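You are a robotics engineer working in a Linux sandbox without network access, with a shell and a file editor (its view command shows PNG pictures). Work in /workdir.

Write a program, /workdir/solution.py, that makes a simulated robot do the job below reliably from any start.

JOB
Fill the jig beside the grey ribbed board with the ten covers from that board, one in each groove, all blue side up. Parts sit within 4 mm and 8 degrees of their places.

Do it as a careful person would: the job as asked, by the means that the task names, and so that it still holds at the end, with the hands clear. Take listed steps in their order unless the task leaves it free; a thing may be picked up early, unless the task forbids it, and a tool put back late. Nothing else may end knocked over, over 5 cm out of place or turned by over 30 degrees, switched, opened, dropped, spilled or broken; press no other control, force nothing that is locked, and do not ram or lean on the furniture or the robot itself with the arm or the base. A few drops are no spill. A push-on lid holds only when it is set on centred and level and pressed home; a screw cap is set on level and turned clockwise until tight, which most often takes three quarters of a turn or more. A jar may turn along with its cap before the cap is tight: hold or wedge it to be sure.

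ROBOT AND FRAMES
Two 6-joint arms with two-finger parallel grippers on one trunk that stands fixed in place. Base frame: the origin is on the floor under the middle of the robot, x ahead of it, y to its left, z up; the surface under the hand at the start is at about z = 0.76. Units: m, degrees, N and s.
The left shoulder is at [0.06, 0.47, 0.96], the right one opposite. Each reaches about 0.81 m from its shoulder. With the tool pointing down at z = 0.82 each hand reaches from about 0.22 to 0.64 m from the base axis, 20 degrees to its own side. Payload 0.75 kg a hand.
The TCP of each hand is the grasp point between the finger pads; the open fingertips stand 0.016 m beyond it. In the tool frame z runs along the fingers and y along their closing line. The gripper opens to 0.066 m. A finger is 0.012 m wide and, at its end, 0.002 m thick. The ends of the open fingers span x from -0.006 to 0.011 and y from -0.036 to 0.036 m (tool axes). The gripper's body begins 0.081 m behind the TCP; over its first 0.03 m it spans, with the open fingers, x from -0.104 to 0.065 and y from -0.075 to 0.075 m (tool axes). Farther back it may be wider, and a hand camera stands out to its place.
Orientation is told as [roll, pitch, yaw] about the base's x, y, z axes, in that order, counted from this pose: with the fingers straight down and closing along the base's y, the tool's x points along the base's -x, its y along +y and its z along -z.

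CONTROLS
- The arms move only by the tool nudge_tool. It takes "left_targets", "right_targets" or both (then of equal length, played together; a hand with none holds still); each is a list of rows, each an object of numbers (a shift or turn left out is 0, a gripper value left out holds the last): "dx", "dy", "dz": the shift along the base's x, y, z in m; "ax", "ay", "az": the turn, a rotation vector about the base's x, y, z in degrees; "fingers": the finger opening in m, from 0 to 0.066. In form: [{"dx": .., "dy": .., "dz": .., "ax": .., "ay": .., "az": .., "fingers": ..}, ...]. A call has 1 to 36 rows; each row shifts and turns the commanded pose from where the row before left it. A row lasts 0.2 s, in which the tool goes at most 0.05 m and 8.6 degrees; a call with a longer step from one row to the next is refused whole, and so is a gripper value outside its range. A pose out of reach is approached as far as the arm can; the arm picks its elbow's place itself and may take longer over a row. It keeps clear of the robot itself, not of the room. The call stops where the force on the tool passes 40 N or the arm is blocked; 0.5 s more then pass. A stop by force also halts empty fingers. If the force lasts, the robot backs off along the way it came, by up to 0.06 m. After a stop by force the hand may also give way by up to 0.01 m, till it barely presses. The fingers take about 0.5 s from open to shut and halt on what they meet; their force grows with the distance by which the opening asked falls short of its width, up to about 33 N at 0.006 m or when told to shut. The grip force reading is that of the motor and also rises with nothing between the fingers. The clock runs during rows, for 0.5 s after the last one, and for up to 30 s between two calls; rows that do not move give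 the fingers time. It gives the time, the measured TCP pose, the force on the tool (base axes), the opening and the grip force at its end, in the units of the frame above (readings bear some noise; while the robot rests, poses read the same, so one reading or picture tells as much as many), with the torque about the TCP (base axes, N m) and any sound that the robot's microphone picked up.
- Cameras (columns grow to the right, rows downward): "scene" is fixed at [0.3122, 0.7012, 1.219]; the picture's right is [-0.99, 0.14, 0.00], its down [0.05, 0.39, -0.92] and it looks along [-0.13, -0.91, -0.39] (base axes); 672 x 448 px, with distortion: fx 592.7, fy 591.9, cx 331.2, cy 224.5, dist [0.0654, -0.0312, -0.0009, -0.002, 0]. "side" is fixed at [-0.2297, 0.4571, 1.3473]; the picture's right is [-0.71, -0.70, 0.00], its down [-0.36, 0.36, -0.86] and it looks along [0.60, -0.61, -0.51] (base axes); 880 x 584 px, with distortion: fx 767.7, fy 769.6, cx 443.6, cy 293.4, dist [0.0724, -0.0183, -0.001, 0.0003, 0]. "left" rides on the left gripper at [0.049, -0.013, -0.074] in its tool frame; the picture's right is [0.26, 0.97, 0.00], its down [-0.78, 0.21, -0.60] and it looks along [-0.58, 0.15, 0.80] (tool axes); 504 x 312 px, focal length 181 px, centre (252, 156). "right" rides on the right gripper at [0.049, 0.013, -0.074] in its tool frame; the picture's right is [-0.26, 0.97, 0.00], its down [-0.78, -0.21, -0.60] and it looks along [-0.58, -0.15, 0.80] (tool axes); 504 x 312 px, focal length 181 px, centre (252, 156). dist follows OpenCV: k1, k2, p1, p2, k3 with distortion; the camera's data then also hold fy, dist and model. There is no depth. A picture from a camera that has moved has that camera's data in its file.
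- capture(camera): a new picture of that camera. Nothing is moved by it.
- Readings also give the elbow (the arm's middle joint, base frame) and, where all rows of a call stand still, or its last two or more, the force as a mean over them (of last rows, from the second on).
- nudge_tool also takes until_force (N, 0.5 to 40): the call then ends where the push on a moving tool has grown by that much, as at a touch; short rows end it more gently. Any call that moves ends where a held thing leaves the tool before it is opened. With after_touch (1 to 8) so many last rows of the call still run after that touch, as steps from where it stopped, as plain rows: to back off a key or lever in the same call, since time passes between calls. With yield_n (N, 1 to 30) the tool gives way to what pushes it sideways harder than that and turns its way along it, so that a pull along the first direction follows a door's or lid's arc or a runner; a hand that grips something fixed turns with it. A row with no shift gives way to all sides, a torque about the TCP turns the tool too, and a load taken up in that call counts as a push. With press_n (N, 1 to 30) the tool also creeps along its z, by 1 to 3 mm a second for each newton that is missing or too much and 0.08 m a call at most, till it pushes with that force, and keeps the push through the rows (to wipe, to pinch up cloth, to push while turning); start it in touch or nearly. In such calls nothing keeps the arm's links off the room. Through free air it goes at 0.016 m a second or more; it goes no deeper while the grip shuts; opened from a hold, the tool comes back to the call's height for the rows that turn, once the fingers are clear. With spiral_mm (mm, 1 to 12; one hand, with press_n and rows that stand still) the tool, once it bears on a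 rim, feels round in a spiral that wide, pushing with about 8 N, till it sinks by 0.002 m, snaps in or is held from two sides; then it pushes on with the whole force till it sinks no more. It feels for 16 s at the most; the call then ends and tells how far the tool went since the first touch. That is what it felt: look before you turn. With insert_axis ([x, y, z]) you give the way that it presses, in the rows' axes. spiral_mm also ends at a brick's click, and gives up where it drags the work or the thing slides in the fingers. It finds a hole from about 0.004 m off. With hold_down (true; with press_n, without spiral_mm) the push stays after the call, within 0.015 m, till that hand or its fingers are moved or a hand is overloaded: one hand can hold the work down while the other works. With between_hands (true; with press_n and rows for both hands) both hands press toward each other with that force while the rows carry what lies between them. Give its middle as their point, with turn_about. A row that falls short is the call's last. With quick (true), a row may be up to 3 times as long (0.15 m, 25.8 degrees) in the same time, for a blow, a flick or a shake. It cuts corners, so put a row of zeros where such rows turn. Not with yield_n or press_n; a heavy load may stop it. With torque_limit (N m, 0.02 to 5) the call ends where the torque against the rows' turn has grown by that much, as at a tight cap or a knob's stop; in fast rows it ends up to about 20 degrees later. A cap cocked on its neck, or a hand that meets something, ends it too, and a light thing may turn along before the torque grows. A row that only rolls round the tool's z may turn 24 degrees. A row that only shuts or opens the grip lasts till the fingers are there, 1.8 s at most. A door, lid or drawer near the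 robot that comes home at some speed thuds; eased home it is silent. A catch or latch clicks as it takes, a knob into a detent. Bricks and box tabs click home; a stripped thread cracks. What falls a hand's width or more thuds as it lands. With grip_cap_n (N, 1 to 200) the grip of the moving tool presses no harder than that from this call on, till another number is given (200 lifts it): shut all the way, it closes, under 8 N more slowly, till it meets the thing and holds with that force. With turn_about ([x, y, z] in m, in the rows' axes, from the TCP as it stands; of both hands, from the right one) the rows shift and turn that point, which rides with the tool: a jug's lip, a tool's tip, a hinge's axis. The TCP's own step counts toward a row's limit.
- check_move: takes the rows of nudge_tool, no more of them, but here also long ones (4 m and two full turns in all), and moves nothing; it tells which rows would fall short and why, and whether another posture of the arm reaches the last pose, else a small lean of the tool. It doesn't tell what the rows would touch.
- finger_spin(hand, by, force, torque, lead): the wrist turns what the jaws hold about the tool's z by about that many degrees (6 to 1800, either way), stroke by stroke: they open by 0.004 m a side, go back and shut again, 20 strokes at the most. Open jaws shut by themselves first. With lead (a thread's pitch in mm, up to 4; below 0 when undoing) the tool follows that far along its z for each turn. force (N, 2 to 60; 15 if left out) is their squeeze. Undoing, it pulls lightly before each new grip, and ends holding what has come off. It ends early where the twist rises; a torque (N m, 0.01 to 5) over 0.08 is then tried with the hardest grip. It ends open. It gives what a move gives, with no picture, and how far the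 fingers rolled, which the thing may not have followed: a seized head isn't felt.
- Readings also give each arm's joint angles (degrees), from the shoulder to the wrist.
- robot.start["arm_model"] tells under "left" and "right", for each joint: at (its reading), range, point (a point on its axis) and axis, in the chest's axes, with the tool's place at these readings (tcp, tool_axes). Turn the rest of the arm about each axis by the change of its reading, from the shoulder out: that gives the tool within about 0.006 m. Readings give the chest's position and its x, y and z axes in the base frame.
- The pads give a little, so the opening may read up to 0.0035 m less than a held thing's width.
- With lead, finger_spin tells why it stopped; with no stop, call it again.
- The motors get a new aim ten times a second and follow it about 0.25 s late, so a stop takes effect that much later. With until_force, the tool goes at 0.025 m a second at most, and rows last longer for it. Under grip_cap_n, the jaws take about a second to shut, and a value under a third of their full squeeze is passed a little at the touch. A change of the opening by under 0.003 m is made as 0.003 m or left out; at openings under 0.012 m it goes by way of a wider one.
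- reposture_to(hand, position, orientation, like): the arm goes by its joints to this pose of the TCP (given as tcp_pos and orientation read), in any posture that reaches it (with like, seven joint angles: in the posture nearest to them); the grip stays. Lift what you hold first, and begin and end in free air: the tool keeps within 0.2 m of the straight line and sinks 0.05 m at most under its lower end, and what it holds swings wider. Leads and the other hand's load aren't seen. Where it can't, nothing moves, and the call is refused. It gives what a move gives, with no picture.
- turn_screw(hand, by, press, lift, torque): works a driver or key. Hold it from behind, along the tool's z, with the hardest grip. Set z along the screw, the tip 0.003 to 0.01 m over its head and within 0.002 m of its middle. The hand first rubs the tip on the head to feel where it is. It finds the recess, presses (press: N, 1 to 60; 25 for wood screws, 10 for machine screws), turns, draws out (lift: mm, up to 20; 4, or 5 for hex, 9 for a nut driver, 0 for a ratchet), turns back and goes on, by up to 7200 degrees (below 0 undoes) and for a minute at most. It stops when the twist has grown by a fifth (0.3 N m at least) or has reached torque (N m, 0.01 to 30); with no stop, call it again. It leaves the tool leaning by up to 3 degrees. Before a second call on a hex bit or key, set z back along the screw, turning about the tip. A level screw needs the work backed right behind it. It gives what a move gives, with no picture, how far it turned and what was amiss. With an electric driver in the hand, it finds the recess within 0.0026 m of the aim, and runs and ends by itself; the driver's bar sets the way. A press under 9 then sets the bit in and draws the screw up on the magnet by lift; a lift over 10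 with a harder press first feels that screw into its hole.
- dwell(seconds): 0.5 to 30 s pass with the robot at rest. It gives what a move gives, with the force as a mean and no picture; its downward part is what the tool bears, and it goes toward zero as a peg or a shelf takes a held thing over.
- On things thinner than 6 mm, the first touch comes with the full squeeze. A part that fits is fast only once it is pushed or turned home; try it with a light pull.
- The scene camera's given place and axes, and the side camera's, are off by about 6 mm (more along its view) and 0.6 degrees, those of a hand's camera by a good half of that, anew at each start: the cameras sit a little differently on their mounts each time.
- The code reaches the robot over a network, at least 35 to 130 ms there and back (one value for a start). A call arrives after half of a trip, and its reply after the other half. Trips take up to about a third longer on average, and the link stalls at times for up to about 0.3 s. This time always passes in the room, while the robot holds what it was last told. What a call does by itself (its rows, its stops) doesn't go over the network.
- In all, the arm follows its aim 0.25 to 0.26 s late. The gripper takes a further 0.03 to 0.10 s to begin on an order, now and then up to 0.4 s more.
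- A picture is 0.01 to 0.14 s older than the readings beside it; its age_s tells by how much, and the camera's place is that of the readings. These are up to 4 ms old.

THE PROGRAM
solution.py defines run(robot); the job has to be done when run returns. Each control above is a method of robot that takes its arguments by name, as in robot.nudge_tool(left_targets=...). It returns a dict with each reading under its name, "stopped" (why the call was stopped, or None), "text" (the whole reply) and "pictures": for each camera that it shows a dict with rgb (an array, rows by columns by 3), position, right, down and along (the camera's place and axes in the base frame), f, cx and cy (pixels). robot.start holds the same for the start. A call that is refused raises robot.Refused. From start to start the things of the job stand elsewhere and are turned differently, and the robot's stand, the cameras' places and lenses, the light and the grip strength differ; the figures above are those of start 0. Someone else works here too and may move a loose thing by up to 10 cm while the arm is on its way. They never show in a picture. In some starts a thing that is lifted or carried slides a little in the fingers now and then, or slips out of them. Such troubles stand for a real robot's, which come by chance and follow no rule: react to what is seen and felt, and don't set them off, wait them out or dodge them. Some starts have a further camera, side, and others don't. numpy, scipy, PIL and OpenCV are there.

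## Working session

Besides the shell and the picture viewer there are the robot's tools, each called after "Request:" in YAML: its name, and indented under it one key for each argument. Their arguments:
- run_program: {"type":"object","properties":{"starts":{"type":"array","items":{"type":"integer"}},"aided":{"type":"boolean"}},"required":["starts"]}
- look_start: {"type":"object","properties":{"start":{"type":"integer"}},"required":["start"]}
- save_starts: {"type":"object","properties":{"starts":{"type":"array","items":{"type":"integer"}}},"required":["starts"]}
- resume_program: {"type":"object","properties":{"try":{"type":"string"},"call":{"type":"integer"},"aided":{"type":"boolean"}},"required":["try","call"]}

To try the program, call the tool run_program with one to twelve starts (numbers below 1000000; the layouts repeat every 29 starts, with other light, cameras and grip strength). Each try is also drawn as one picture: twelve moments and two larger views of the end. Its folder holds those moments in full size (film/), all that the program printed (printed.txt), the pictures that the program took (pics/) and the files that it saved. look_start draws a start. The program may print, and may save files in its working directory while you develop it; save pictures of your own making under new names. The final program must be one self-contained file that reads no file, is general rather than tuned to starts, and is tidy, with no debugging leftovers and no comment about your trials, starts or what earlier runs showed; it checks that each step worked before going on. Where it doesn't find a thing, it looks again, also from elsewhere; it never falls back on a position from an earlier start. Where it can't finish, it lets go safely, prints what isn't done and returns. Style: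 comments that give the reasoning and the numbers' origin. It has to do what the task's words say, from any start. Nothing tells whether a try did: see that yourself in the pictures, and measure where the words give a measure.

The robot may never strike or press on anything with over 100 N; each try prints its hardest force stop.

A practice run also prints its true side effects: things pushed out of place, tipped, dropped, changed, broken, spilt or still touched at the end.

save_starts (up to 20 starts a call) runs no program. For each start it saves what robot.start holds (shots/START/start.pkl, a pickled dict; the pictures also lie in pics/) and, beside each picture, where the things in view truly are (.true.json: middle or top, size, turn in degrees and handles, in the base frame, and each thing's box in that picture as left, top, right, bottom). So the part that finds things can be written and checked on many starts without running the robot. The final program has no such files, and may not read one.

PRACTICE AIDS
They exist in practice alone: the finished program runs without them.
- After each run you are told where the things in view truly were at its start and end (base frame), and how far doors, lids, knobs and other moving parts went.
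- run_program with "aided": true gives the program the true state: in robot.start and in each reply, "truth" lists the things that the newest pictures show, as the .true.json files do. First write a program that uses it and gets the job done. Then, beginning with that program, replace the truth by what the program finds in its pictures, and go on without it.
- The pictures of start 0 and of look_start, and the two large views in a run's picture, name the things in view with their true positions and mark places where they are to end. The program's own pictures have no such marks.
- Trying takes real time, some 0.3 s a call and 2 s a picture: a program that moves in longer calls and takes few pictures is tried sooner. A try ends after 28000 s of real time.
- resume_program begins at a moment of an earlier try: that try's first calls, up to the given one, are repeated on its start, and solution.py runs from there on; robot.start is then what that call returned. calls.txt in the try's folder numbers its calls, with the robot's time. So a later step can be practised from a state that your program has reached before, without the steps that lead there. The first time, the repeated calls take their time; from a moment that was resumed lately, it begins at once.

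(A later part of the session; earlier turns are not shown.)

```bash
cd /workdir; grep -v "^$" runs/029_start16/printed.txt | grep -v "band\|  level" | awk '{ if (match($0,/^\[[0-9]+\]/)) n=substr($0,2,RLENGTH-2)+0; if (n>=960 && n<=1105) print }' | cut -c1-200
```

```text
[960]   picture 265 left
[960]   jig [356.7 -94.5 776. ] 7.4
[960]     cover True [281.    3.  764.9] -89 58 1.0
[960]  stock 1 9 [(True, array([281.,   3., 765.]))]
[960] choose right True [281.    3.  764.9] -89 lean 0 effort 8
[964]   picture 266 right
[964]     cover True [280.7  -0.9 766. ] -90 58 1.0
[964]   away [ 0.7  4.  -1.9 -1.  -0.1  0.2]
[965]    settle 0 [ 0.3  0.8 -0.6]
[966]   felt 3.0 0.014393987565086697
[969]   picture 267 right
[969]     cover True [280.1  -1.3 765.2] -90 56 0.97
[969]   away [ 0.7  0.2  0.8  0.8  0.2 -0. ]
[970]    settle 0 [-0.2  0.1 -0.6]
[971]   shut 0.012 [-0.3  0.1 -0.5]
[973]   picture 268 right
[973]    held [-0.2 -0.2 -1.1  0.2 -0.8  0.4] tip in cover [ 9.5  0.1 -1.9] 31 0.91 [0.2 0.2 0.9 1.  2.  0.5]
[973] fill right 7 1
Setback: the right hand has lost its cover.
[982]   picture 269 right
[982]   jig [ 353.9 -103.4  776. ] 6.9
[982]     roll 0 [ 1.3 -0.1  0.1 -0.2  0.2  0. ] 3.0 56 0.97
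[982]     roll 1 [ 1.1 -0.1  0.1  3.3  0.1 -0.1] 3.1 52 0.9
[982]     roll 2 [ 0.9 -0.1  0.1  4.5  0.2 -0.3] 3.1 55 0.95
[982]     roll 3 [-0.1 -0.1  0.   1.   0.1 -0.2] 3.3 51 0.88
[982]     roll 4 [ 0.6 -0.   0.   1.4  0.2 -0.3] 3.3 52 0.9
[982]     roll 5 [ 0.5  0.1  0.  -2.4  0.2 -0. ] 3.3 53 0.91
[982]     roll 6 [0.5 0.  0.  2.8 0.  0.3] 3.3 56 0.97
[982]     roll 8 [-0.6  0.1  0.1 -6.1 -0.   0.3] 3.0 55 0.95
[982]     roll 9 [-0.1  0.1  0.1 -4.6  0.3 -0.3] 3.0 56 0.97
[982]     cover True [ 311.7 -159.2  765. ] 96 17 0.37
[982]     cover True [ 306.7 -116.5  765. ] -83 21 0.38
[984]   picture 270 right
[984]   jig [ 351.  -103.1  776. ] 7.1
[984]     roll 5 [ 0.2 -0.   0.  -5.9  0.1  0. ] 2.5 52 0.95
[984]     roll 6 [ 0.5 -0.1 -0.1 -0.  -0.1  0.2] 2.6 47 1.0
[984]     roll 8 [-0.6 -0.   0.  -4.2 -0.2  0.4] 2.3 52 0.98
[984]     roll 9 [-0.3 -0.1 -0.1 -4.   0.2  0.1] 2.1 55 0.95
[986]   picture 271 right
[986]   jig [ 354.2 -102.3  776. ] 7.0
[986]     roll 0 [ 1.   0.1 -0.1 -0.8 -0.   0.1] 1.9 39 1.0
[986]     roll 1 [ 1.   0.1 -0.1 -0.8 -0.2 -0.1] 2.1 42 1.0
[986]     roll 2 [ 0.1  0.1 -0.   1.1 -0.2 -0.1] 2.3 46 1.0
[986]     roll 3 [-1.1 -0.   0.  -0.8 -0.  -0.1] 2.6 51 1.0
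[986]     roll 4 [ 0.6 -0.   0.   1.6 -0.3 -0.3] 2.8 49 0.94
[986]  filled [1 1 1 1 1 1 1 0 1 1] askew [] rolls [-0.6  0.6  2.3 -0.1  1.5 -4.6  1.1  0.  -4.9 -4.2]
[990]   picture 272 left
[990]   board [401.4 117.8 771. ] -90.4
[990]  stock 1 9 [(False, array([351., -64., 776.]))]
[990] choose right False [350.7 -63.7 776. ] 7 lean 0 effort 663
[993]   picture 273 right
[993]   jig [ 353.7 -103.5  776. ] 6.9
[993]     on jig (array([ 0.9, 38.4,  0. ]), 0)
[993]   away [ 1.   1.1 -1.2 -0.1  0.8  0.1]
[994]    settle 0 [ 0.5 -0.5 -0.5]
[995]   shut 0.06 [ 0.3 -0.6 -0.7]
Setback: the cover has rolled on edge in the right hand.
Setback: the right hand has lost its cover.
[1007]   picture 274 right
[1007]   jig [ 353.9 -102.9  776. ] 7.0
[1007]     roll 0 [ 0.8 -0.1  0.  -0.2 -0.  -0.1] 3.0 54 0.93
[1007]     roll 1 [ 1.1 -0.1  0.1  3.1  0.1 -0.3] 3.1 53 0.91
[1007]     roll 2 [ 1.1 -0.1  0.   3.8  0.1 -0.3] 3.2 55 0.95
[1007]     roll 3 [-0.2 -0.   0.   0.1  0.2 -0.4] 3.3 55 0.95
[1007]     roll 4 [ 0.8  0.   0.   0.   0.1 -0.3] 3.3 51 0.88
[1007]     roll 5 [ 0.3  0.1  0.  -4.5  0.1  0.1] 3.3 55 0.95
[1007]     roll 6 [0.3 0.1 0.  1.4 0.1 0.3] 3.2 55 0.95
[1007]     roll 8 [-0.7  0.1  0.1 -7.3  0.   0.3] 3.0 56 0.97
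[1007]     roll 9 [ 0.1  0.1  0.1 -6.2  0.3 -0.2] 3.0 56 0.97
[1007]     cover True [ 307.8 -123.1  765. ] -83 17 0.3
[1007]     cover True [ 292.7 -125.6  765. ] 85 0 0.0
[1009]   picture 275 right
[1009]   jig [ 351. -103.  776.] 7.1
[1009]     roll 5 [ 0.1 -0.   0.1 -5.7  0.2  0.2] 2.5 54 0.98
[1009]     roll 6 [ 0.2 -0.1 -0.1  0.8 -0.2  0.3] 2.7 49 1.0
[1009]     roll 8 [-0.5 -0.  -0.  -3.8 -0.2  0.3] 2.2 53 0.95
[1009]     roll 9 [-0.4 -0.   0.  -4.3  0.   0.3] 2.0 53 0.91
[1011]   picture 276 right
[1011]   jig [ 354.2 -102.3  776. ] 7.0
[1011]     roll 0 [ 1.   0.1 -0.1 -0.6 -0.1  0. ] 1.9 39 1.0
[1011]     roll 1 [ 0.9  0.1 -0.1 -0.7 -0.1 -0.1] 2.2 42 1.0
[1011]     roll 2 [ 0.   0.1 -0.   1.4 -0.2 -0.1] 2.3 47 1.0
[1011]     roll 3 [-1.2 -0.   0.  -0.7 -0.  -0.1] 2.6 51 1.0
[1011]     roll 4 [ 0.8 -0.   0.   1.5 -0.2 -0.3] 2.8 50 0.96
[1011]  filled [1 1 1 1 1 1 1 0 1 1] askew [] rolls [-0.5  0.6  2.2 -0.4  0.9 -5.3  1.1  0.  -5.  -4.9]
[1015]   picture 277 left
[1015]   board [401.  117.8 771. ] -90.4
[1015]  stock 1 9 [(False, array([352., -64., 776.]))]
[1015] choose left False [352.1 -63.5 776. ] -173 lean 20 effort 678
[1018]   picture 278 left
[1018]   jig [354.3 -99.  776. ] 7.3
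[1018]     on jig (array([ 1.6, 38.3,  0. ]), 180)
[1018]   away [ 0.1 -0.1 -1.8  1.4  0.8 -0. ]
[1019]    settle 0 [-0.5  2.2 -3.8]
[1020]    settle 1 [ 0.8  2.  -3.3]
[1021]    settle 2 [ 0.3  1.4 -3.4]
[1022]   shut 0.0088 [ 2.5 -0.  -3.7]
[1026]   picture 279 left
[1026]   jig [354.3 -99.2 776. ] 7.3
[1026]     on jig (array([ 1.9, 37.9,  0. ]), 180)
[1026]   away [-0.9  0.9 -3.1  0.4  0.3 -0.1]
[1027]    settle 0 [ 0.7  2.1 -4.7]
[1028]    settle 1 [-0.2  2.3 -4.6]
[1029]    settle 2 [ 1.6  2.9 -3.8]
[1030]   shut 0.0 [ 2.4  3.9 -4.5]
Setback: the fingers don't close on a cover.
[1041]   picture 280 right
[1041]   jig [ 353.5 -102.7  776. ] 6.9
[1041]     roll 0 [ 1.4  0.   0.   6.   0.  -0.3] 2.9 56 0.97
[1041]     roll 1 [ 1.2 -0.1  0.1 10.   0.  -0.3] 2.9 54 0.93
[1041]     roll 2 [ 0.9 -0.1  0.1  7.9  0.2 -0.2] 3.1 56 0.97
[1041]     roll 3 [-0.3 -0.1  0.   7.7  0.2 -0.1] 3.2 53 0.91
[1041]     roll 4 [ 0.8 -0.   0.   2.3  0.2 -0.1] 3.3 52 0.9
[1041]     roll 5 [ 0.6  0.1  0.  -3.3  0.1  0.3] 3.3 53 0.91
[1041]     roll 6 [ 0.9  0.1  0.  -2.3  0.   0.1] 3.2 53 0.91
[1041]     roll 8 [ 2.5 -0.1 -0.  -6.7 -0.1  0.3] 3.0 55 0.95
[1041]     roll 9 [ 0.   0.1  0.1 -4.1  0.1  0.1] 3.1 56 0.97
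[1041]     cover True [ 307.2 -123.7  765. ] -83 23 0.4
[1041]     cover True [ 306.8 -122.7  765. ] 96 22 0.38
[1041]     cover True [ 310.6 -169.9  765. ] 89 7 0.17
[1043]   picture 281 right
[1043]   jig [ 350.6 -101.8  776. ] 7.1
[1043]     roll 5 [ 0.4 -0.   0.  -5.2 -0.1  0.3] 2.4 51 0.93
[1043]     roll 6 [ 1.1 -0.2 -0.1 -1.8  0.1 -0. ] 2.6 47 0.96
[1043]     roll 8 [ 2.7 -0.2 -0.2 -1.1 -0.2  0.3] 2.1 55 0.95
[1043]     roll 9 [ 0.   0.   0.1 -1.6  0.   0.4] 2.2 54 0.93
[1045]   picture 282 right
[1045]   jig [ 354.1 -101.4  776. ] 6.9
[1045]     roll 0 [ 0.8  0.2 -0.2 -0.7 -0.3 -0.3] 1.9 39 0.98
[1045]     roll 1 [ 0.7  0.1 -0.1  0.7 -0.3 -0.2] 2.1 43 1.0
[1045]     roll 2 [-0.   0.1 -0.1  0.1 -0.2 -0.1] 2.3 47 1.0
[1045]     roll 3 [-1.3  0.1 -0.   2.3  0.  -0. ] 2.4 52 1.0
[1045]     roll 4 [ 0.9 -0.   0.   0.3 -0.1 -0.2] 2.8 50 0.96
[1045]  filled [1 1 1 1 1 1 1 0 1 1] askew [] rolls [ 1.4  3.9  2.9  4.2  1.2 -4.6 -2.   0.  -2.9 -2.4]
[1049]   picture 283 left
[1049]   board [400.6 117.9 771. ] -90.4
[1052]   picture 284 right
[1052]   jig [ 349.2 -104.6  776. ] 6.9
[1052]     cover True [499.  -20.3 765. ] -90 0 0.0
[1052]     cover True [493.1  25.2 766.7] -86 8 0.14
[1052]     cover True [363.3 -11.8 776.7] -90 0 0.0
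[1055]   picture 285 left
[1055]   jig [358.4 -95.5 776. ] 7.5
[1058]   picture 286 right
[1058]   jig [ 344.2 -100.4  776. ] 6.5
[1058]     cover True [462.3 -94.9 765. ] -90 0 0.0
[1058]     cover True [460.7 -12.7 765. ] -90 0 0.0
[1061]   picture 287 left
[1061]   board [397.  113.7 771. ] -90.4
[1061]   jig [360.3 -99.8 776. ] 7.3
[1061]     cover False [560.7 123.4 760. ] -84 18 0.58
[1061]     cover False [574.6 100.1 760.1] -54 12 0.24
[1064]   picture 288 right
[1064]   jig [ 350.  -106.1  776. ] 6.8
[1064]     cover True [427.5 -78.4 765. ] -90 0 0.0
[1064]     cover True [ 432.3 -166.8  765. ] -90 0 0.0
[1064]     cover True [560.9 -11.4 765.1] -87 25 0.43
[1067]   picture 289 left
[1067]   board [404.5 118.6 771. ] -90.5
[1067]     cover True [327.7 282.9 765. ] -90 0 0.0
[1069]   picture 290 left
[1069]   board [402.8 111.9 771. ] -90.5
[1069]   jig [365.9 -98.9 776. ] 7.3
[1069]     cover True [553.2 243.2 765. ] -90 0 0.0
[1069]     cover True [430.7 272.7 765. ] -84 0 0.0
[1069]     cover False [567.7 115.2 759.9] -86 28 0.48
[1069]     cover False [556.9 311.3 760. ] 11 8 0.4
[1072]   picture 291 right
[1072]   jig [ 341.8 -106.9  776. ] 7.7
[1072]     cover True [ 317.2 -231.7  765. ] -90 0 0.0
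[1072]     cover True [ 461.3 -158.9  765. ] -90 0 0.0
[1072]     cover True [ 315.9 -285.8  764.9] -93 3 0.05
[1072]     cover True [ 467.5 -224.   765. ] 78 0 0.0
[1074]   picture 292 right
[1074]   jig [ 344.2 -105.6  776. ] 6.8
[1074]     cover True [ 421.6 -224.2  765. ] -90 0 0.0
[1074]     cover True [ 420.1 -177.7  765. ] -90 0 0.0
[1074]     cover True [ 423.8 -280.2  765. ] -84 5 0.09
[1077]   picture 293 left
[1077]     cover True [463.1 403.  765. ] -90 0 0.0
[1077]     cover True [463.1 355.  765. ] -90 0 0.0
[1077]     cover True [464.7 302.2 765. ] -90 0 0.0
[1077]     cover True [466.2 251.1 765. ] -90 0 0.0
[1079]   picture 294 left
[1079]     cover True [552.3 268.  765.1] -85 7 0.13
[1079]     cover True [548.8 401.6 765.1] -88 7 0.12
[1079]     cover True [427.8 279.4 765. ] -90 0 0.0
[1079]     cover True [423.2 386.4 765. ] -84 0 0.0
[1079]     cover False [545.7 327.2 761. ] -88 45 0.78
[1079]     cover False [540.  364.4 759.6] 9 21 0.36
[1079]  stock 1 9 [(False, array([546., 327., 761.]))]
[1079] choose left False [545.7 327.2 761. ] 92 lean 25 effort 191
[1082]   picture 295 left
[1082]     cover False [536.5 316.5 758.5] 93 29 0.5
Setback: a cover isn't where it was.
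[1091]   picture 296 right
[1091]   jig [ 354.1 -102.1  776. ] 6.9
[1091]     roll 0 [ 0.7  0.1 -0.   6.2 -0.2 -0.3] 3.0 48 0.98
[1091]     roll 1 [ 0.4 -0.1  0.   9.8 -0.1 -0.2] 3.0 52 0.95
[1091]     roll 2 [ 0.8 -0.1  0.1  8.2  0.1 -0.1] 3.2 55 0.95
[1091]     roll 3 [-0.2 -0.1  0.   7.1  0.1 -0.1] 3.2 52 0.9
[1091]     roll 4 [ 0.8  0.   0.   1.1  0.1 -0.1] 3.3 53 0.91
[1091]     roll 5 [ 0.7  0.1  0.  -3.6  0.   0.3] 3.3 54 0.93
[1091]     roll 6 [ 0.8  0.1  0.1 -2.9  0.1  0.1] 3.2 54 0.93
[1091]     roll 8 [ 2.4 -0.1 -0.  -7.1 -0.3  0.4] 3.0 57 0.98
[1091]     roll 9 [-0.   0.1  0.1 -5.5 -0.1  0.3] 3.1 56 0.97
[1091]     cover True [ 290.5 -127.1  765. ] 83 1 0.02
[1091]     cover True [ 297.7 -175.8  765. ] 85 0 0.0
[1091]     cover True [ 296.5 -128.9  765. ] -78 3 0.05
[1093]   picture 297 right
[1093]   jig [ 350.7 -102.2  776. ] 7.0
[1093]     roll 5 [ 0.4 -0.   0.  -5.3 -0.2  0.2] 2.5 52 0.96
[1093]     roll 6 [ 1.2 -0.1 -0.1 -2.3  0.   0. ] 2.5 48 0.98
[1093]     roll 8 [ 2.6 -0.2 -0.2 -1.1 -0.2  0.3] 2.0 55 0.95
[1093]     roll 9 [-0.   0.   0.1 -1.9  0.1  0.4] 2.1 55 0.95
[1095]   picture 298 right
[1095]   jig [ 353.8 -101.2  776. ] 7.0
[1095]     roll 0 [ 0.8  0.2 -0.2 -0.8 -0.4 -0.3] 1.9 38 1.0
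[1095]     roll 1 [ 0.6  0.1 -0.1  0.7 -0.3 -0.2] 2.1 41 1.0
[1095]     roll 2 [-0.   0.1 -0.  -0.1 -0.2 -0.2] 2.3 45 1.0
[1095]     roll 3 [-1.4  0.1 -0.   2.2 -0.  -0.1] 2.5 50 1.0
[1095]     roll 4 [ 0.4 -0.1  0.   0.1 -0.1 -0.3] 2.8 50 0.98
[1095]  filled [1 1 1 1 1 1 1 0 1 1] askew [] rolls [ 1.2  3.6  2.8  4.   0.6 -4.7 -2.5  0.  -3.  -3.1]
[1099]   picture 299 left
[1099]   board [400.6 117.7 771. ] -90.4
[1101]   picture 300 left
[1101]     cover True [546.8 402.1 765.1] -88 5 0.09
[1101]     cover True [426.  290.7 765. ] -90 0 0.0
[1101]     cover True [556.2 268.1 765.1] -81 6 0.15
[1101]     cover True [694.9 342.5 765.4] -88 42 0.72
[1101]     cover True [543.7 268.1 765.1] 72 5 0.15
[1101]     cover False [545.2 326.6 761. ] -88 43 0.74
[1101]     cover False [558.3 366.6 759.7] 4 29 0.5
[1101]     cover False [683.8 374.  759.6] 3 38 0.66
[1101]     cover False [688.8 306.2 759.5] 4 37 0.64
[1101]     cover False [680.2 484.2 760.1] -30 19 0.37
[1101]     cover False [550.6 470.1 760. ] -2 19 0.86
[1101]     cover False [680.4 479.7 760.1] 40 13 0.22
[1101]  stock 4 9 [(True, array([695., 343., 765.])), (False, array([545., 327., 761.])), (False, array([684., 374., 760.])), (False, array([551., 470., 760.]))]
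[1101] choose left False [550.6 470.1 760. ] -2 lean 0 effort 143
[1103]   picture 301 left
[1103]     cover False [557.6 463.9 759.8] -2 15 0.33
Setback: a cover isn't where it was.
```

```bash
cd /workdir; cat src/30_vision.py
```

```text
# ---------------------------------------------------------------------------
# Shapes. Sizes were measured on the parts; each frame lies on the part's top,
# with x along the covers, the grooves or the board's rows.
# ---------------------------------------------------------------------------

TABLE = 0.76
BOARD_TOP = TABLE + 11 * MM
JIG_TOP = TABLE + 16 * MM
BOARD_HALF = np.array([75, 100]) * MM
JIG_HALF = np.array([36, 84]) * MM
COVER_HALF = np.array([30.3, 6.55]) * MM  # without the small nub at one end
COVER_THICK = 5 * MM                      # widest at the rim, which is on the blue side
ROWS = np.array([-38, 38]) * MM           # midway between the board's two pairs of ribs
SLOTS = np.arange(-2, 3) * 39 * MM
GROOVES = (np.arange(10) - 4.5) * 14.8 * MM
SEAT = 2 * MM                             # a seated cover stands this far proud of the jig
ROLL_AXIS = 4.3 * MM                      # from a cover's face up to the centre of its belly's curve


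def edge(a, b, step):
    """Rows of point and direction along a straight edge, given in mm."""
    a, b = np.array(a, float), np.array(b, float)
    count = int(np.linalg.norm(b - a) / step) + 2
    return np.c_[np.linspace(a, b, count) * MM, np.tile(unit(b - a), (count, 1))]


# kind: a key of EDGES; points: for each place on the outline, one point per level.
Shape = namedtuple("Shape", "kind points directions")


def outline(kind, half, levels=((0, 0),)):
    """A counter-clockwise outline from one half of it, at levels of (height, inset) in mm.

    With several levels it stands for the silhouette of a solid."""
    rows = np.vstack(half)
    rows = np.vstack([rows, rows * [-1, -1, 1, -1, -1, 1]])
    inward = np.cross([0, 0, 1], rows[:, 3:])
    points = [rows[:, :3] + (inset * inward + [0, 0, z]) * MM for z, inset in levels]
    return Shape(kind, np.stack(points, 1), rows[:, 3:])


def half_cover():
    length, radius = COVER_HALF / MM
    a = np.radians([-70, -55, -40, -28, 28, 40, 55, 70])   # the nub may hide the very end
    arc = np.c_[(length - radius + radius * np.cos(a)) * MM, radius * np.sin(a) * MM, 0 * a,
                -np.sin(a), np.cos(a), 0 * a]
    return [edge((radius - length, -radius, 0), (length - radius, -radius, 0), 2.5), arc]


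HALF_JIG = [edge((36, -79, 0), (36, 79, 0), 2.5), edge((31, 84, 0), (24, 84, 0), 1.5),
            edge((17, 76, 0), (-17, 76, 0), 2), edge((-24, 84, 0), (-31, 84, 0), 1.5)]
JIG_FACE = outline("jig face", HALF_JIG)
JIG_SOLID = outline("jig solid", HALF_JIG, [(0, 0), (-16, 0)])
# The board's thin base plate, leaving out where the four ribs end.
BOARD_PLATE = outline("board", [edge((75, -97, 0), (75, 97, 0), 3)]
                      + [edge((a, 100, 0), (b, 100, 0), 2.5)
                         for a, b in ((73, 64), (50, 26), (12, -12), (-26, -50), (-64, -73))],
                      [(-8, 0), (-11, 0)])
BLUE_FACE = outline("blue", half_cover(), [(0, 0.25)])
ORANGE_HULL = outline("orange", half_cover(), [(0, 0), (2.3, 0), (3.8, 1), (4.9, 3)])


# A piece of what is fitted: its pose on the whole, and how far (x, y, z, roll, pitch, yaw) it may be from there.
Part = namedtuple("Part", "shape place slack", defaults=(np.eye(4), np.zeros(6)))


def seated_part(groove):
    """A cover in its groove, in the jig's frame. It has 2 mm of play lengthwise, and it can roll
    about the centre of its belly's curve, which lies above its face."""
    return Part(outline("blue", half_cover(), [(-ROLL_AXIS / MM, 0.25)]), shift(0, GROOVES[groove], SEAT + ROLL_AXIS),
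                np.array([2 * MM, 0.15 * MM, 0.1 * MM, 5 * DEG, 0.2 * DEG, 0.3 * DEG]))


def resting_part(place, blue):
    """A cover that lies level on the board's ribs."""
    return Part(BLUE_FACE if blue else ORANGE_HULL, place,
                np.array([3 * MM, 3 * MM, 0.15 * MM, 1 * DEG, 0.3 * DEG, 4 * DEG]))


def finger_edges(width):
    """The sharp edges of both fingertips that a hand's own camera sees, in the tip frame."""
    rows = []
    for side in (1, -1):
        y = side * (width / MM / 2 + 0.1)
        near, far = np.array([5.2, y, 0]), np.array([-4.3, y, 0])
        back = near + [0, 1.9 * side, 0]
        outer, inner = np.array([0.21, 0.42 * side, -1]), np.array([-0.35, 0.09 * side, -1])
        for ends in ((back + 20 * outer, back + 2 * outer), (0.8 * near + 0.2 * far, 0.2 * near + 0.8 * far),
                     (far + 2 * inner, far + 20 * inner)):
            rows.append(edge(*ends[::side], 1.3))
    rows = np.vstack(rows)
    return Shape("finger", rows[:, None, :3], rows[:, 3:])


def finger_corners(width, side, heights=(0, 60)):
    """Corners of a wedge that holds one finger, so many mm from its end, in the tip frame."""
    y = width / MM / 2
    return np.array([[x, side * (y + out), -h] for h in heights
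                     for x in (5.2 + 0.21 * h, -4.3 - 0.35 * h) for out in (0, 2 + 0.45 * h)]) * MM


# ---------------------------------------------------------------------------
# Seeing
# ---------------------------------------------------------------------------

def greenness(c):
    return (c[..., 1] - c[..., 0]) / (c[..., 1] + 10)


def white_balance(rgb):
    """Gains that make the commonest light near-grey on the mat (board, glare, scale) grey.

    None is below 1, so that what is burnt out stays white."""
    rgb = cv2.blur(rgb.astype(np.float32), (3, 3))
    mat = (greenness(rgb) > 0.45) & (rgb[..., 1] > 0.8 * rgb[..., 2]) & (rgb[..., 1] > 70)
    if mat.sum() < 500:
        return np.ones(3)
    bench = cv2.fillConvexPoly(np.zeros(mat.shape, np.uint8), cv2.convexHull(cv2.findNonZero(mat.astype(np.uint8))), 1)
    logs = np.log(rgb[(bench > 0) & (rgb.min(-1) > 0.7 * np.median(rgb[mat][:, 1])) & (rgb.max(-1) < 245)])
    tints, tint = logs - logs.mean(1, keepdims=True), np.zeros(3)
    for radius in (0.35, 0.2, 0.1, 0.1):
        close = tints[np.abs(tints - tint).max(1) < radius]
        if len(close) > 100:
            tint = np.median(close, 0)
    return np.exp(tint.max() - tint)


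# count: outline points that fit; share: of those in view; doubt: what is left of the spread;
# parts: the same for each part, with its pose counted from its place.
Fit = namedtuple("Fit", "pose count share doubt parts")


class Picture:
    """A hand camera's picture, with the camera's pose and a class for each pixel."""

    def __init__(self, shot, tip, mount, gain, width, doubt=(0, 0)):
        rgb = np.minimum(shot["rgb"] * gain, 255).astype(np.float32)
        self.rgb, self.blurred = (cv2.GaussianBlur(rgb, (0, 0), sigma) for sigma in (0.6, 1.8))
        self.focal, self.centre = shot["f"], np.array([shot["cx"], shot["cy"]]) - 0.5
        self.tip, self.mount = tip, mount
        self.doubt = doubt   # in the height and the tilt of the hand
        self.raw = shot["rgb"]

        # Colour differences over brightness hardly change with the exposure. A blue face in
        # glare is as pale as the mat in glare, so both pass here and the outline decides later.
        red, green, blue = np.moveaxis(self.rgb, -1, 0)
        top = self.rgb.max(-1)
        cyan, blueness = (green - red) / (top + 10), (blue - green) / (top + 10)
        mat = (cyan > 0.3) & (blueness < -0.05)
        level = np.median(green[mat]) if mat.sum() > 500 else 130.0
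        is_blue = (cyan > 0.055) & (((blueness > 0.05) & (cyan > 0.15) & (blue > 0.6 * level))
                                   | ((blueness > -0.075) & (blue > min(1.3 * level, 225))))
        is_orange = (red - blue > 0.12 * top + 10) & (cyan < 0.02)
        # Broad dark patches are the robot's own parts; narrow ones are only shadows.
        dark = (top < 0.7 * level) & (np.ptp(self.rgb, axis=-1) < 0.22 * level)
        dark = cv2.morphologyEx(dark.astype(np.uint8), cv2.MORPH_OPEN, np.ones((7, 7), np.uint8))
        self.known = known = 1 - cv2.dilate(dark, np.ones((3, 3), np.uint8)).astype(np.float32)
        self.classes = np.dstack([known, known * (mat & ~is_blue), known * is_blue, known * is_orange])
        self.clear = np.ones_like(known)
        for side in (1, -1):
            self.hide(apply(tip, finger_corners(width, side)))

    def hide(self, corners):
        """Leave out what lies behind a convex body."""
        hull = cv2.convexHull(np.round(self.project(corners)).astype(np.int32))
        covered = cv2.dilate(cv2.fillConvexPoly(np.zeros(self.clear.shape, np.uint8), hull, 1), np.ones((3, 3), np.uint8))
        for image in (self.clear, self.known, self.classes):
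            image[covered > 0] = 0

    @property
    def camera(self):
        return self.tip @ self.mount

    def project(self, points):
        X = apply(inv(self.camera), points)
        return X[..., :2] / np.maximum(X[..., 2:], MM) * self.focal + self.centre

    @staticmethod
    def sample(image, pixels, how=cv2.INTER_LINEAR):
        pixels = pixels.astype(np.float32)
        return cv2.remap(image, pixels[..., 0], pixels[..., 1], how)

    def from_above(self, T, half, step):
        """The classes (known, mat, blue, orange) on a grid in T's plane, and the grid."""
        x, y = np.meshgrid(*[np.arange(-round(h / step), round(h / step) + 1) * step for h in half])
        grid = apply(T, np.dstack([x, y, 0 * x]))
        return np.moveaxis(self.sample(self.classes, self.project(grid)), -1, 0), grid

    def shares(self, T, half):
        """How much of a rectangle is seen, and how much of that is mat, blue and orange."""
        seen, *rest = self.from_above(T, half, min(half) / 4)[0].mean((1, 2))
        return (seen, *(share / max(seen, 1e-3) for share in rest))

    def spread(self, across, yaw, height=0.0, tilt=0.0):
        """How far a thing may seem to be from where it is expected, with the doubt in the hand's pose."""
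        height, tilt = np.hypot(self.doubt, [height, tilt])
        return np.array([across, across, height, tilt, tilt, yaw])

    def along_ray(self, T, z):
        """T, slid along the line of sight to height z."""
        ray = T[:3, 3] - self.camera[:3, 3]
        return shift(*(ray * (z - T[2, 3]) / ray[2])) @ T

    def edges(self, T, shape, reach):
        """Search across an outline at pose T, so many pixels each way, for the picture's edges.

        Gives its points for which one is found, their normals, the edges' pixels, and how many are in view."""
        weights, accept, over_dark = EDGES[shape.kind]
        mask = np.ones_like(self.clear) if shape.kind == "finger" else self.clear if over_dark else self.known
        index = np.arange(len(shape.points))
        pixels = self.project(apply(T, shape.points))
        along = unit(self.project(apply(T, shape.points[:, 0] + 1e-4 * shape.directions)) - pixels[:, 0])
        normals = np.c_[-along[:, 1], along[:, 0]]
        outermost = np.einsum("nkd,nd->nk", pixels, normals).argmax(1)
        points, pixels = shape.points[index, outermost], pixels[index, outermost]

        # A wide search goes by broad edges, so as not to be caught by highlights.
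        image, step = (self.blurred, 1.0) if reach > 8 else (self.rgb, 0.5)
        steps = np.arange(-reach / step - 4, reach / step + 4.1) * step
        across = pixels[:, None] + normals[:, None] * steps[:, None]
        colours, free = self.sample(image, across, cv2.INTER_CUBIC), self.sample(mask, across) > 0.99
        drop = (colours[:, 3:-5] - colours[:, 5:-3]) @ weights
        free = free[:, :-8] & free[:, 8:]
        allowed = free & accept(colours[:, 1:-7], colours[:, 7:-1])
        steps = steps[4:-4]
        best = np.argmax(drop * allowed * (1 - 0.4 * (steps / reach) ** 2), 1)
        peak = best.clip(1, len(steps) - 2)
        before, at, after = (drop[index, peak + k] for k in (-1, 0, 1))
        offset = steps[peak] + step * (0.5 * (before - after) / np.minimum(before - 2 * at + after, -1e-6)).clip(-1, 1)
        found = (best == peak) & allowed[index, peak] & (at > 7)
        in_view = free[:, len(steps) // 2] | found
        self.us = getattr(self, "us", []) + [pixels]  # DEV
        return points[found], normals[found], (pixels + normals * offset[:, None])[found], in_view

    def fit(self, expected, parts, spread, reaches, start=None, pivot=(0, 0, 0)):
        """Move a pose, and the parts within their slack, until their outlines lie on the picture's edges.

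        spread: how far (x, y, z, roll, pitch, yaw about the pivot) the pose may be from expected.
        reaches: how many pixels to search across the outlines, round by round."""
        # The unknowns, six to a row: the whole's offset, each part's, and for each kind of edge
        # the part of a pixel by which blur and overexposure move it outward.
        prior = np.array([spread, *(part.slack for part in parts), np.full(len(EDGES), 0.25)])
        unknowns = np.zeros_like(prior)
        home, from_pivot = expected @ shift(*pivot), inv(shift(*pivot))
        if start is not None:
            unknowns[0] = gap(np.eye(4), inv(home) @ start @ shift(*pivot))

        def poses():
            whole, *offsets = (pose(row[:3], row[3:]) for row in unknowns[:-1])
            return home @ whole, [home @ whole @ from_pivot @ part.place @ T for part, T in zip(parts, offsets)]

        camera = self.camera
        for reach in reaches:
            self.us = []  # DEV
            found = [self.edges(T, part.shape, reach) for part, T in zip(parts, poses()[1])]
            points, normals, targets, in_view = zip(*found)
            owner = np.repeat(np.arange(len(parts)), [len(own) for own in points])
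            kind = np.array([list(EDGES).index(part.shape.kind) for part in parts])[owner]
            normals, targets, rows = np.vstack(normals), np.vstack(targets), np.arange(len(owner))
            for _ in range(3):
                whole, placed = poses()
                world = np.vstack([apply(T, own) for T, own in zip(placed, points)])
                X = apply(inv(camera), world)
                depth = np.maximum(X[:, 2:], MM)
                miss = np.sum((X[:, :2] / depth * self.focal + self.centre - targets) * normals, 1) + unknowns[-1, kind]
                slope = np.c_[normals, -np.sum(normals * X[:, :2] / depth, 1)] * self.focal / depth @ camera[:3, :3].T
                J = np.zeros((len(rows), *prior.shape))
                for row, T in ((0, np.broadcast_to(whole, (len(rows), 4, 4))), (1 + owner, np.array(placed)[owner])):
                    lever = np.stack([slope, np.cross(world - T[:, :3, 3], slope)], 1)
                    J[rows, row] = (lever @ T[:, :3, :3]).reshape(-1, 6)
                J[rows, -1, kind] = 1
                J = (J * prior).reshape(len(rows), prior.size)
                weight = 0.25 / (max(0.12 * reach, 0.3) ** 2 + miss ** 2)   # Cauchy; neighbours err alike, hence 0.25
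                covariance = inv(J.T @ (J * weight[:, None]) + np.eye(prior.size))
                step = covariance @ (J.T @ (weight * miss) + (unknowns / np.maximum(prior, 1e-9)).ravel())
                unknowns -= step.reshape(prior.shape) * prior
        doubts = np.sqrt(np.diag(covariance)).reshape(prior.shape) * prior
        counts = np.bincount(owner[np.abs(miss) < 0.7], minlength=len(parts))
        seen = np.array([own.sum() for own in in_view])
        self.debug = dict(u=np.vstack(self.us), tgt=targets, r=miss, grow=unknowns[-1])  # DEV
        each = [Fit(pose(row[:3], row[3:]), count, count / max(total, 1), doubt, ())
                for row, count, total, doubt in zip(unknowns[1:], counts, seen, doubts[1:])]
        return Fit(poses()[0] @ from_pivot, counts.sum(), counts.sum() / max(seen.sum(), 1), doubts[0], each)


# For each kind of edge: the mix of red, green and blue that drops across it, a test of the
# colours just inside and outside, and whether it still counts against a dark background.
EDGES = {
    "finger": ([-0.3, -0.6, -0.1], lambda a, b: a.mean(-1) < 120, True),
    "board": ([1, 0, 0], lambda a, b: (greenness(a) < 0.25) & (greenness(b) > 0.3) & (a[..., 0] < 1.3 * a[..., 2]), False),
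    "jig solid": ([1, -1, 0], lambda a, b: (greenness(a) < 0.1) & (greenness(b) > -0.05) & (b[..., 2] < b[..., 1] + 10), False),
    "jig face": ([1, 0, 0], lambda a, b: a[..., 0] > a[..., 2], False),
    "blue": ([-0.5, 0, 1], lambda a, b: (a[..., 2] > a[..., 0]) & (a[..., 2] > 0.88 * a[..., 1]), True),
    "orange": ([0.7, 0, -0.7], lambda a, b: a[..., 0] > 1.15 * a[..., 2], True),
}


def calibrate_mount(shot, mount, gain, width):
    """The camera's pose in the tip frame, from the fingertips in its own picture.

    The mounts are off by up to 10 mm but turned by only about 0.3 degrees."""
    picture = Picture(shot, np.eye(4), mount, gain, width)
    spread = [4 * MM, 4 * MM, 5 * MM] + [0.25 * DEG] * 3
    fits = [picture.fit(np.eye(4), [Part(finger_edges(width))], spread, (8, 5, 3, 2, 2), shift(x * MM, y * MM))
            for x in (-4, 0, 4) for y in (-3, 0, 3)]
    return inv(max(fits, key=lambda fit: fit.count).pose) @ mount


def matches(inside, around, grid, half, border, angles, least, count):
    """Level poses, best first, where a rectangle and the border round it gather most evidence."""
    step = np.linalg.norm(grid[0, 1] - grid[0, 0])
    radius = int(np.linalg.norm(half + border) / step) + 1
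    x, y = np.meshgrid(*[np.arange(-radius, radius + 1) * step] * 2)
    scores = []
    for angle in angles:
        u, v = x * np.cos(angle) + y * np.sin(angle), y * np.cos(angle) - x * np.sin(angle)
        beyond = np.maximum(np.abs(u) - half[0], np.abs(v) - half[1])
        body = np.clip(0.5 - beyond / step, 0, 1)
        ring = np.clip(0.5 - (beyond - border) / step, 0, 1) - body
        scores.append(sum(cv2.filter2D(evidence, -1, kernel / kernel.sum(), borderType=cv2.BORDER_CONSTANT)
                          for evidence, kernel in ((inside, body), (around, ring))))
    scores, found = np.array(scores), []
    while len(found) < count and scores.max() > least:
        turn, *at = np.unravel_index(scores.argmax(), scores.shape)
        T = pose(grid[tuple(at)], (0, 0, angles[turn]))
        found.append(T)
        near = (np.abs(apply(inv(T), grid)[..., :2]) < 1.5 * half).all(-1)
        alike = np.abs(np.sin(angles - angles[turn])) < 0.7
        scores[alike[:, None, None] & near] = -np.inf
    return found


def like_pose(T, reference):
    """T or T turned by half a turn, whichever points more like the reference; all parts allow both."""
    return T if T[:3, 0] @ reference[:3, 0] >= 0 else T @ spin(z=np.pi)


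def fit_top(picture, T, rough, parts):
    """The fit of a board or a jig that lies within about 15 mm of a level pose: first by its rough parts."""
    spread, pivot = picture.spread(20 * MM, 6 * DEG), apply(inv(T), picture.tip[:3, 3])
    reach = min(15 * MM * picture.focal / (picture.camera[2, 3] - T[2, 3]), 24)
    near = picture.fit(T, rough, spread, np.ceil(reach * np.array([1, 0.6, 0.3, 0.15])), pivot=pivot)
    return picture.fit(T, parts, spread, (4, 3, 2, 2), near.pose, pivot)


def find_boards(picture, around, radius, swing, covers):
    """Fits of boards within a radius of a pose and turned from it by at most swing degrees.

    From close by little of the outline is in view; the covers on the board then give the scale."""
    (known, mat, _, orange), grid = picture.from_above(shift(*around[:2, 3], TABLE + 4 * MM),
                                                       np.full(2, radius + 0.13), 3 * MM)
    starts = matches(known - 4 * mat - orange, mat - 0.4 * (known - mat - orange), grid, BOARD_HALF, 15 * MM,
                     heading(around) + np.arange(-swing, swing, 3) * DEG, 0.15, 3)
    parts, found = [Part(BOARD_PLATE), *covers], []
    for T in starts + [around]:
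        fit = fit_top(picture, flat(T, BOARD_TOP), [Part(part.shape, part.place) for part in parts], parts)
        _, mat, _, orange = picture.shares(fit.pose @ shift(z=-8 * MM), BOARD_HALF - 5 * MM)
        if fit.count >= 50 and fit.share > 0.6 and mat < 0.08 and orange < 0.3:
            found.append(fit)
    return found


def find_jigs(picture, around, radius, swing, covers):
    """The same for jigs. Their ends may be hidden and their grooves are all alike, hence the extra starts."""
    (known, mat, blue, orange), grid = picture.from_above(shift(*around[:2, 3], JIG_TOP - 4 * MM),
                                                          np.full(2, radius + 0.11), 2.5 * MM)
    grey = known - mat - blue - orange
    starts = matches(orange + 0.7 * blue - 3 * mat - 0.6 * grey, 0.7 * mat - orange, grid, JIG_HALF, 12 * MM,
                     heading(around) + np.arange(-swing, swing, 3) * DEG, 0.25, 4)
    found = []
    for T in starts + [T @ shift(y=y * MM) for T in starts[:1] + [around] for y in (-10, 10)] + [around]:
        fit = fit_top(picture, flat(T, JIG_TOP), [Part(JIG_SOLID)], [Part(JIG_FACE), *covers])
        _, mat, blue, orange = picture.shares(fit.pose, JIG_HALF - [2 * MM, 9 * MM])
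        # In overexposed pictures much of the jig is white, and then the outline has to be all the surer.
        coloured = blue + orange > (0.2 if fit.count >= 80 and fit.share > 0.78 else 0.5)
        if fit.count >= 40 and fit.share > 0.68 and mat < 0.08 and coloured:
            found.append(fit)
    return found


def fit_roll(picture, jig, groove):
    """How far the cover in a groove is rolled, and the doubt in that; None if its outline isn't there."""
    part = seated_part(groove)
    home, spread = jig @ part.place, [2 * MM, 0.25 * MM, 0.3 * MM, 15 * DEG, 1 * DEG, 1 * DEG]
    fits = [picture.fit(home, [Part(part.shape)], spread, (3, 2, 2), home @ spin(x=roll * DEG)) for roll in (0, -22, 22)]
    fit = max(fits, key=lambda fit: fit.count + 3 * (fit is fits[0]))
    off = gap(np.eye(4), inv(home) @ fit.pose)
    note("    roll", groove, off / np.repeat([MM, DEG], 3), round(fit.doubt[3] / DEG, 1), fit.count, round(fit.share, 2))  # DEV
    inside = (np.abs(off[[0, 1, 5]]) < [3.5 * MM, 1 * MM, 2 * DEG]).all()
    return (off[3], fit.doubt[3]) if inside and fit.count >= 16 and fit.share > 0.6 else None


def fit_cover(picture, expected, blue, spread, start=None, pivot=(0, 0, 0)):
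    return picture.fit(expected, [Part(BLUE_FACE if blue else ORANGE_HULL)], spread, (6, 4, 2, 2), start, pivot)


def spot_covers(picture, plane, half, blue, swing=90):
    """Rough poses of covers of one colour in a rectangle of a plane."""
    (known, _, is_blue, is_orange), grid = picture.from_above(plane, half + COVER_HALF[0], 1.5 * MM)
    colour = is_blue if blue else is_orange
    found = matches(colour - 0.3 * (known - colour), -colour, apply(inv(plane), grid),
                    COVER_HALF - MM, 5 * MM, np.arange(-swing, swing, 6) * DEG, 0.25, 16)
    return [plane @ T for T in found]


def redder(picture, jig, grid):
    """How much redder than the jig the orange is at each point of a grid on it, and whether the point is seen.

    The jig is orange too, but at the same green a cover's red is 1.5 times the jig's, which counts as about 1
    here. The cameras flatten bright tones about like tanh, and that is undone first."""
    red, green, _ = np.moveaxis(cv2.GaussianBlur(picture.raw.astype(np.float32), (0, 0), 0.8), -1, 0)
    white = max(np.percentile(red, 99.9), 225) + 3
    red = 4 * np.log(np.arctanh((red / white).clip(0.01, 0.995) ** 2.2))
    layers = np.dstack([red, green / 255, cv2.erode(picture.classes[..., 3], np.ones((3, 3))), picture.known])
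    own = picture.sample(layers, picture.project(picture.from_above(jig, JIG_HALF, MM)[1]))
    own = own[own[..., 2] > 0.99]
    curve, weight = np.zeros(3), np.ones(len(own))
    for _ in range(6 if len(own) > 100 else 0):   # a median curve, which a cover among the points doesn't bend
        curve = np.polyfit(own[:, 1], own[:, 0], 2, w=weight)
        weight = (np.abs(own[:, 0] - np.polyval(curve, own[:, 1])) + 0.1) ** -0.5
    pixels = picture.project(apply(jig, grid + [0, 0, 1.5 * MM]))
    red, green, _, known = np.moveaxis(picture.sample(layers, pixels), -1, 0)
    orange = picture.sample(picture.classes[..., 3], pixels)
    return orange * (red - np.polyval(curve, green)).clip(-1, 1.5) - 0.5 * (known - orange), known


def seams(picture, jig, grid, filled):
    """At the height of a blue cover on top of the seated ones: for each point of a grid, whether it is
    no blue face, whether it is one though none is due, the reverse, and whether the point is seen.

    The 2 mm seams between seated covers are darker in blue than what is beside them; highlights aren't."""
    points = apply(jig, grid + [0, 0, SEAT + COVER_THICK])
    pixels, disc = picture.project(points), cv2.getStructuringElement(cv2.MORPH_ELLIPSE, (9, 9))
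    blue = picture.sample(picture.rgb[..., 2].copy(), pixels)
    known, _, is_blue, _ = np.moveaxis(picture.sample(picture.classes, pixels), -1, 0)
    dip = 1 - blue / np.maximum(cv2.morphologyEx(blue, cv2.MORPH_CLOSE, disc), 1)
    seam = np.maximum(((dip - 0.03) / 0.15).clip(0, 1), 1 - cv2.morphologyEx(is_blue, cv2.MORPH_CLOSE, disc))
    rays = points - picture.camera[:3, 3]
    x, y, _ = np.moveaxis(apply(inv(jig), points - rays / rays[..., 2:] * COVER_THICK), -1, 0)
    off_axis = np.hypot((np.abs(x) - 25 * MM).clip(0), np.abs(y[..., None] - GROOVES[filled]).min(-1, initial=1))
    due = (0.75 + (off_axis - COVER_HALF[1]) / MM).clip(0, 1)
    known = cv2.erode(known, np.ones((3, 3)))
    return known * seam, known * due * (1 - seam), known * seam * (1 - due), known


def spot_on_jig(views, blue, filled, least, place=np.eye(4), half=JIG_HALF, swing=90):
    """Poses, best first and in the jig's frame, of covers that lie on it within a rectangle round a place.

    Neither orange on the jig nor blue on seated covers has an outline to fit.
    views: pictures, each with the jig's pose in it."""
    step = 0.7 * MM if blue or swing < 45 else 1.5 * MM
    x, y = np.meshgrid(*[np.arange(-h, h, step) for h in half + COVER_HALF[0]])
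    grid = apply(place, np.dstack([x, y, 0 * x]))
    *sums, seen = np.sum([seams(*view, grid, filled) if blue else redder(*view, grid) for view in views], 0)
    means = (sums / np.maximum(seen, 1)).astype(np.float32)
    if blue:
        seam, hidden, new = means
        evidence = np.minimum(hidden, 0.5) - 2 * seam, 0.5 * (new - hidden)
        body, border = COVER_HALF - [2.2 * MM, 0.7 * MM], 2 * MM
    else:
        evidence, body, border = (means[0], -means[0].clip(0)), COVER_HALF - 0.5 * MM, 4 * MM
    angles = np.arange(-swing, swing + 1, 2 if swing < 45 else 3 if blue else 5) * DEG
    found = matches(*evidence, np.dstack([x, y, 0 * x]), body, border, angles, least, 3)
    return [place @ shift(z=blue * (SEAT + COVER_THICK)) @ T for T in found]
```

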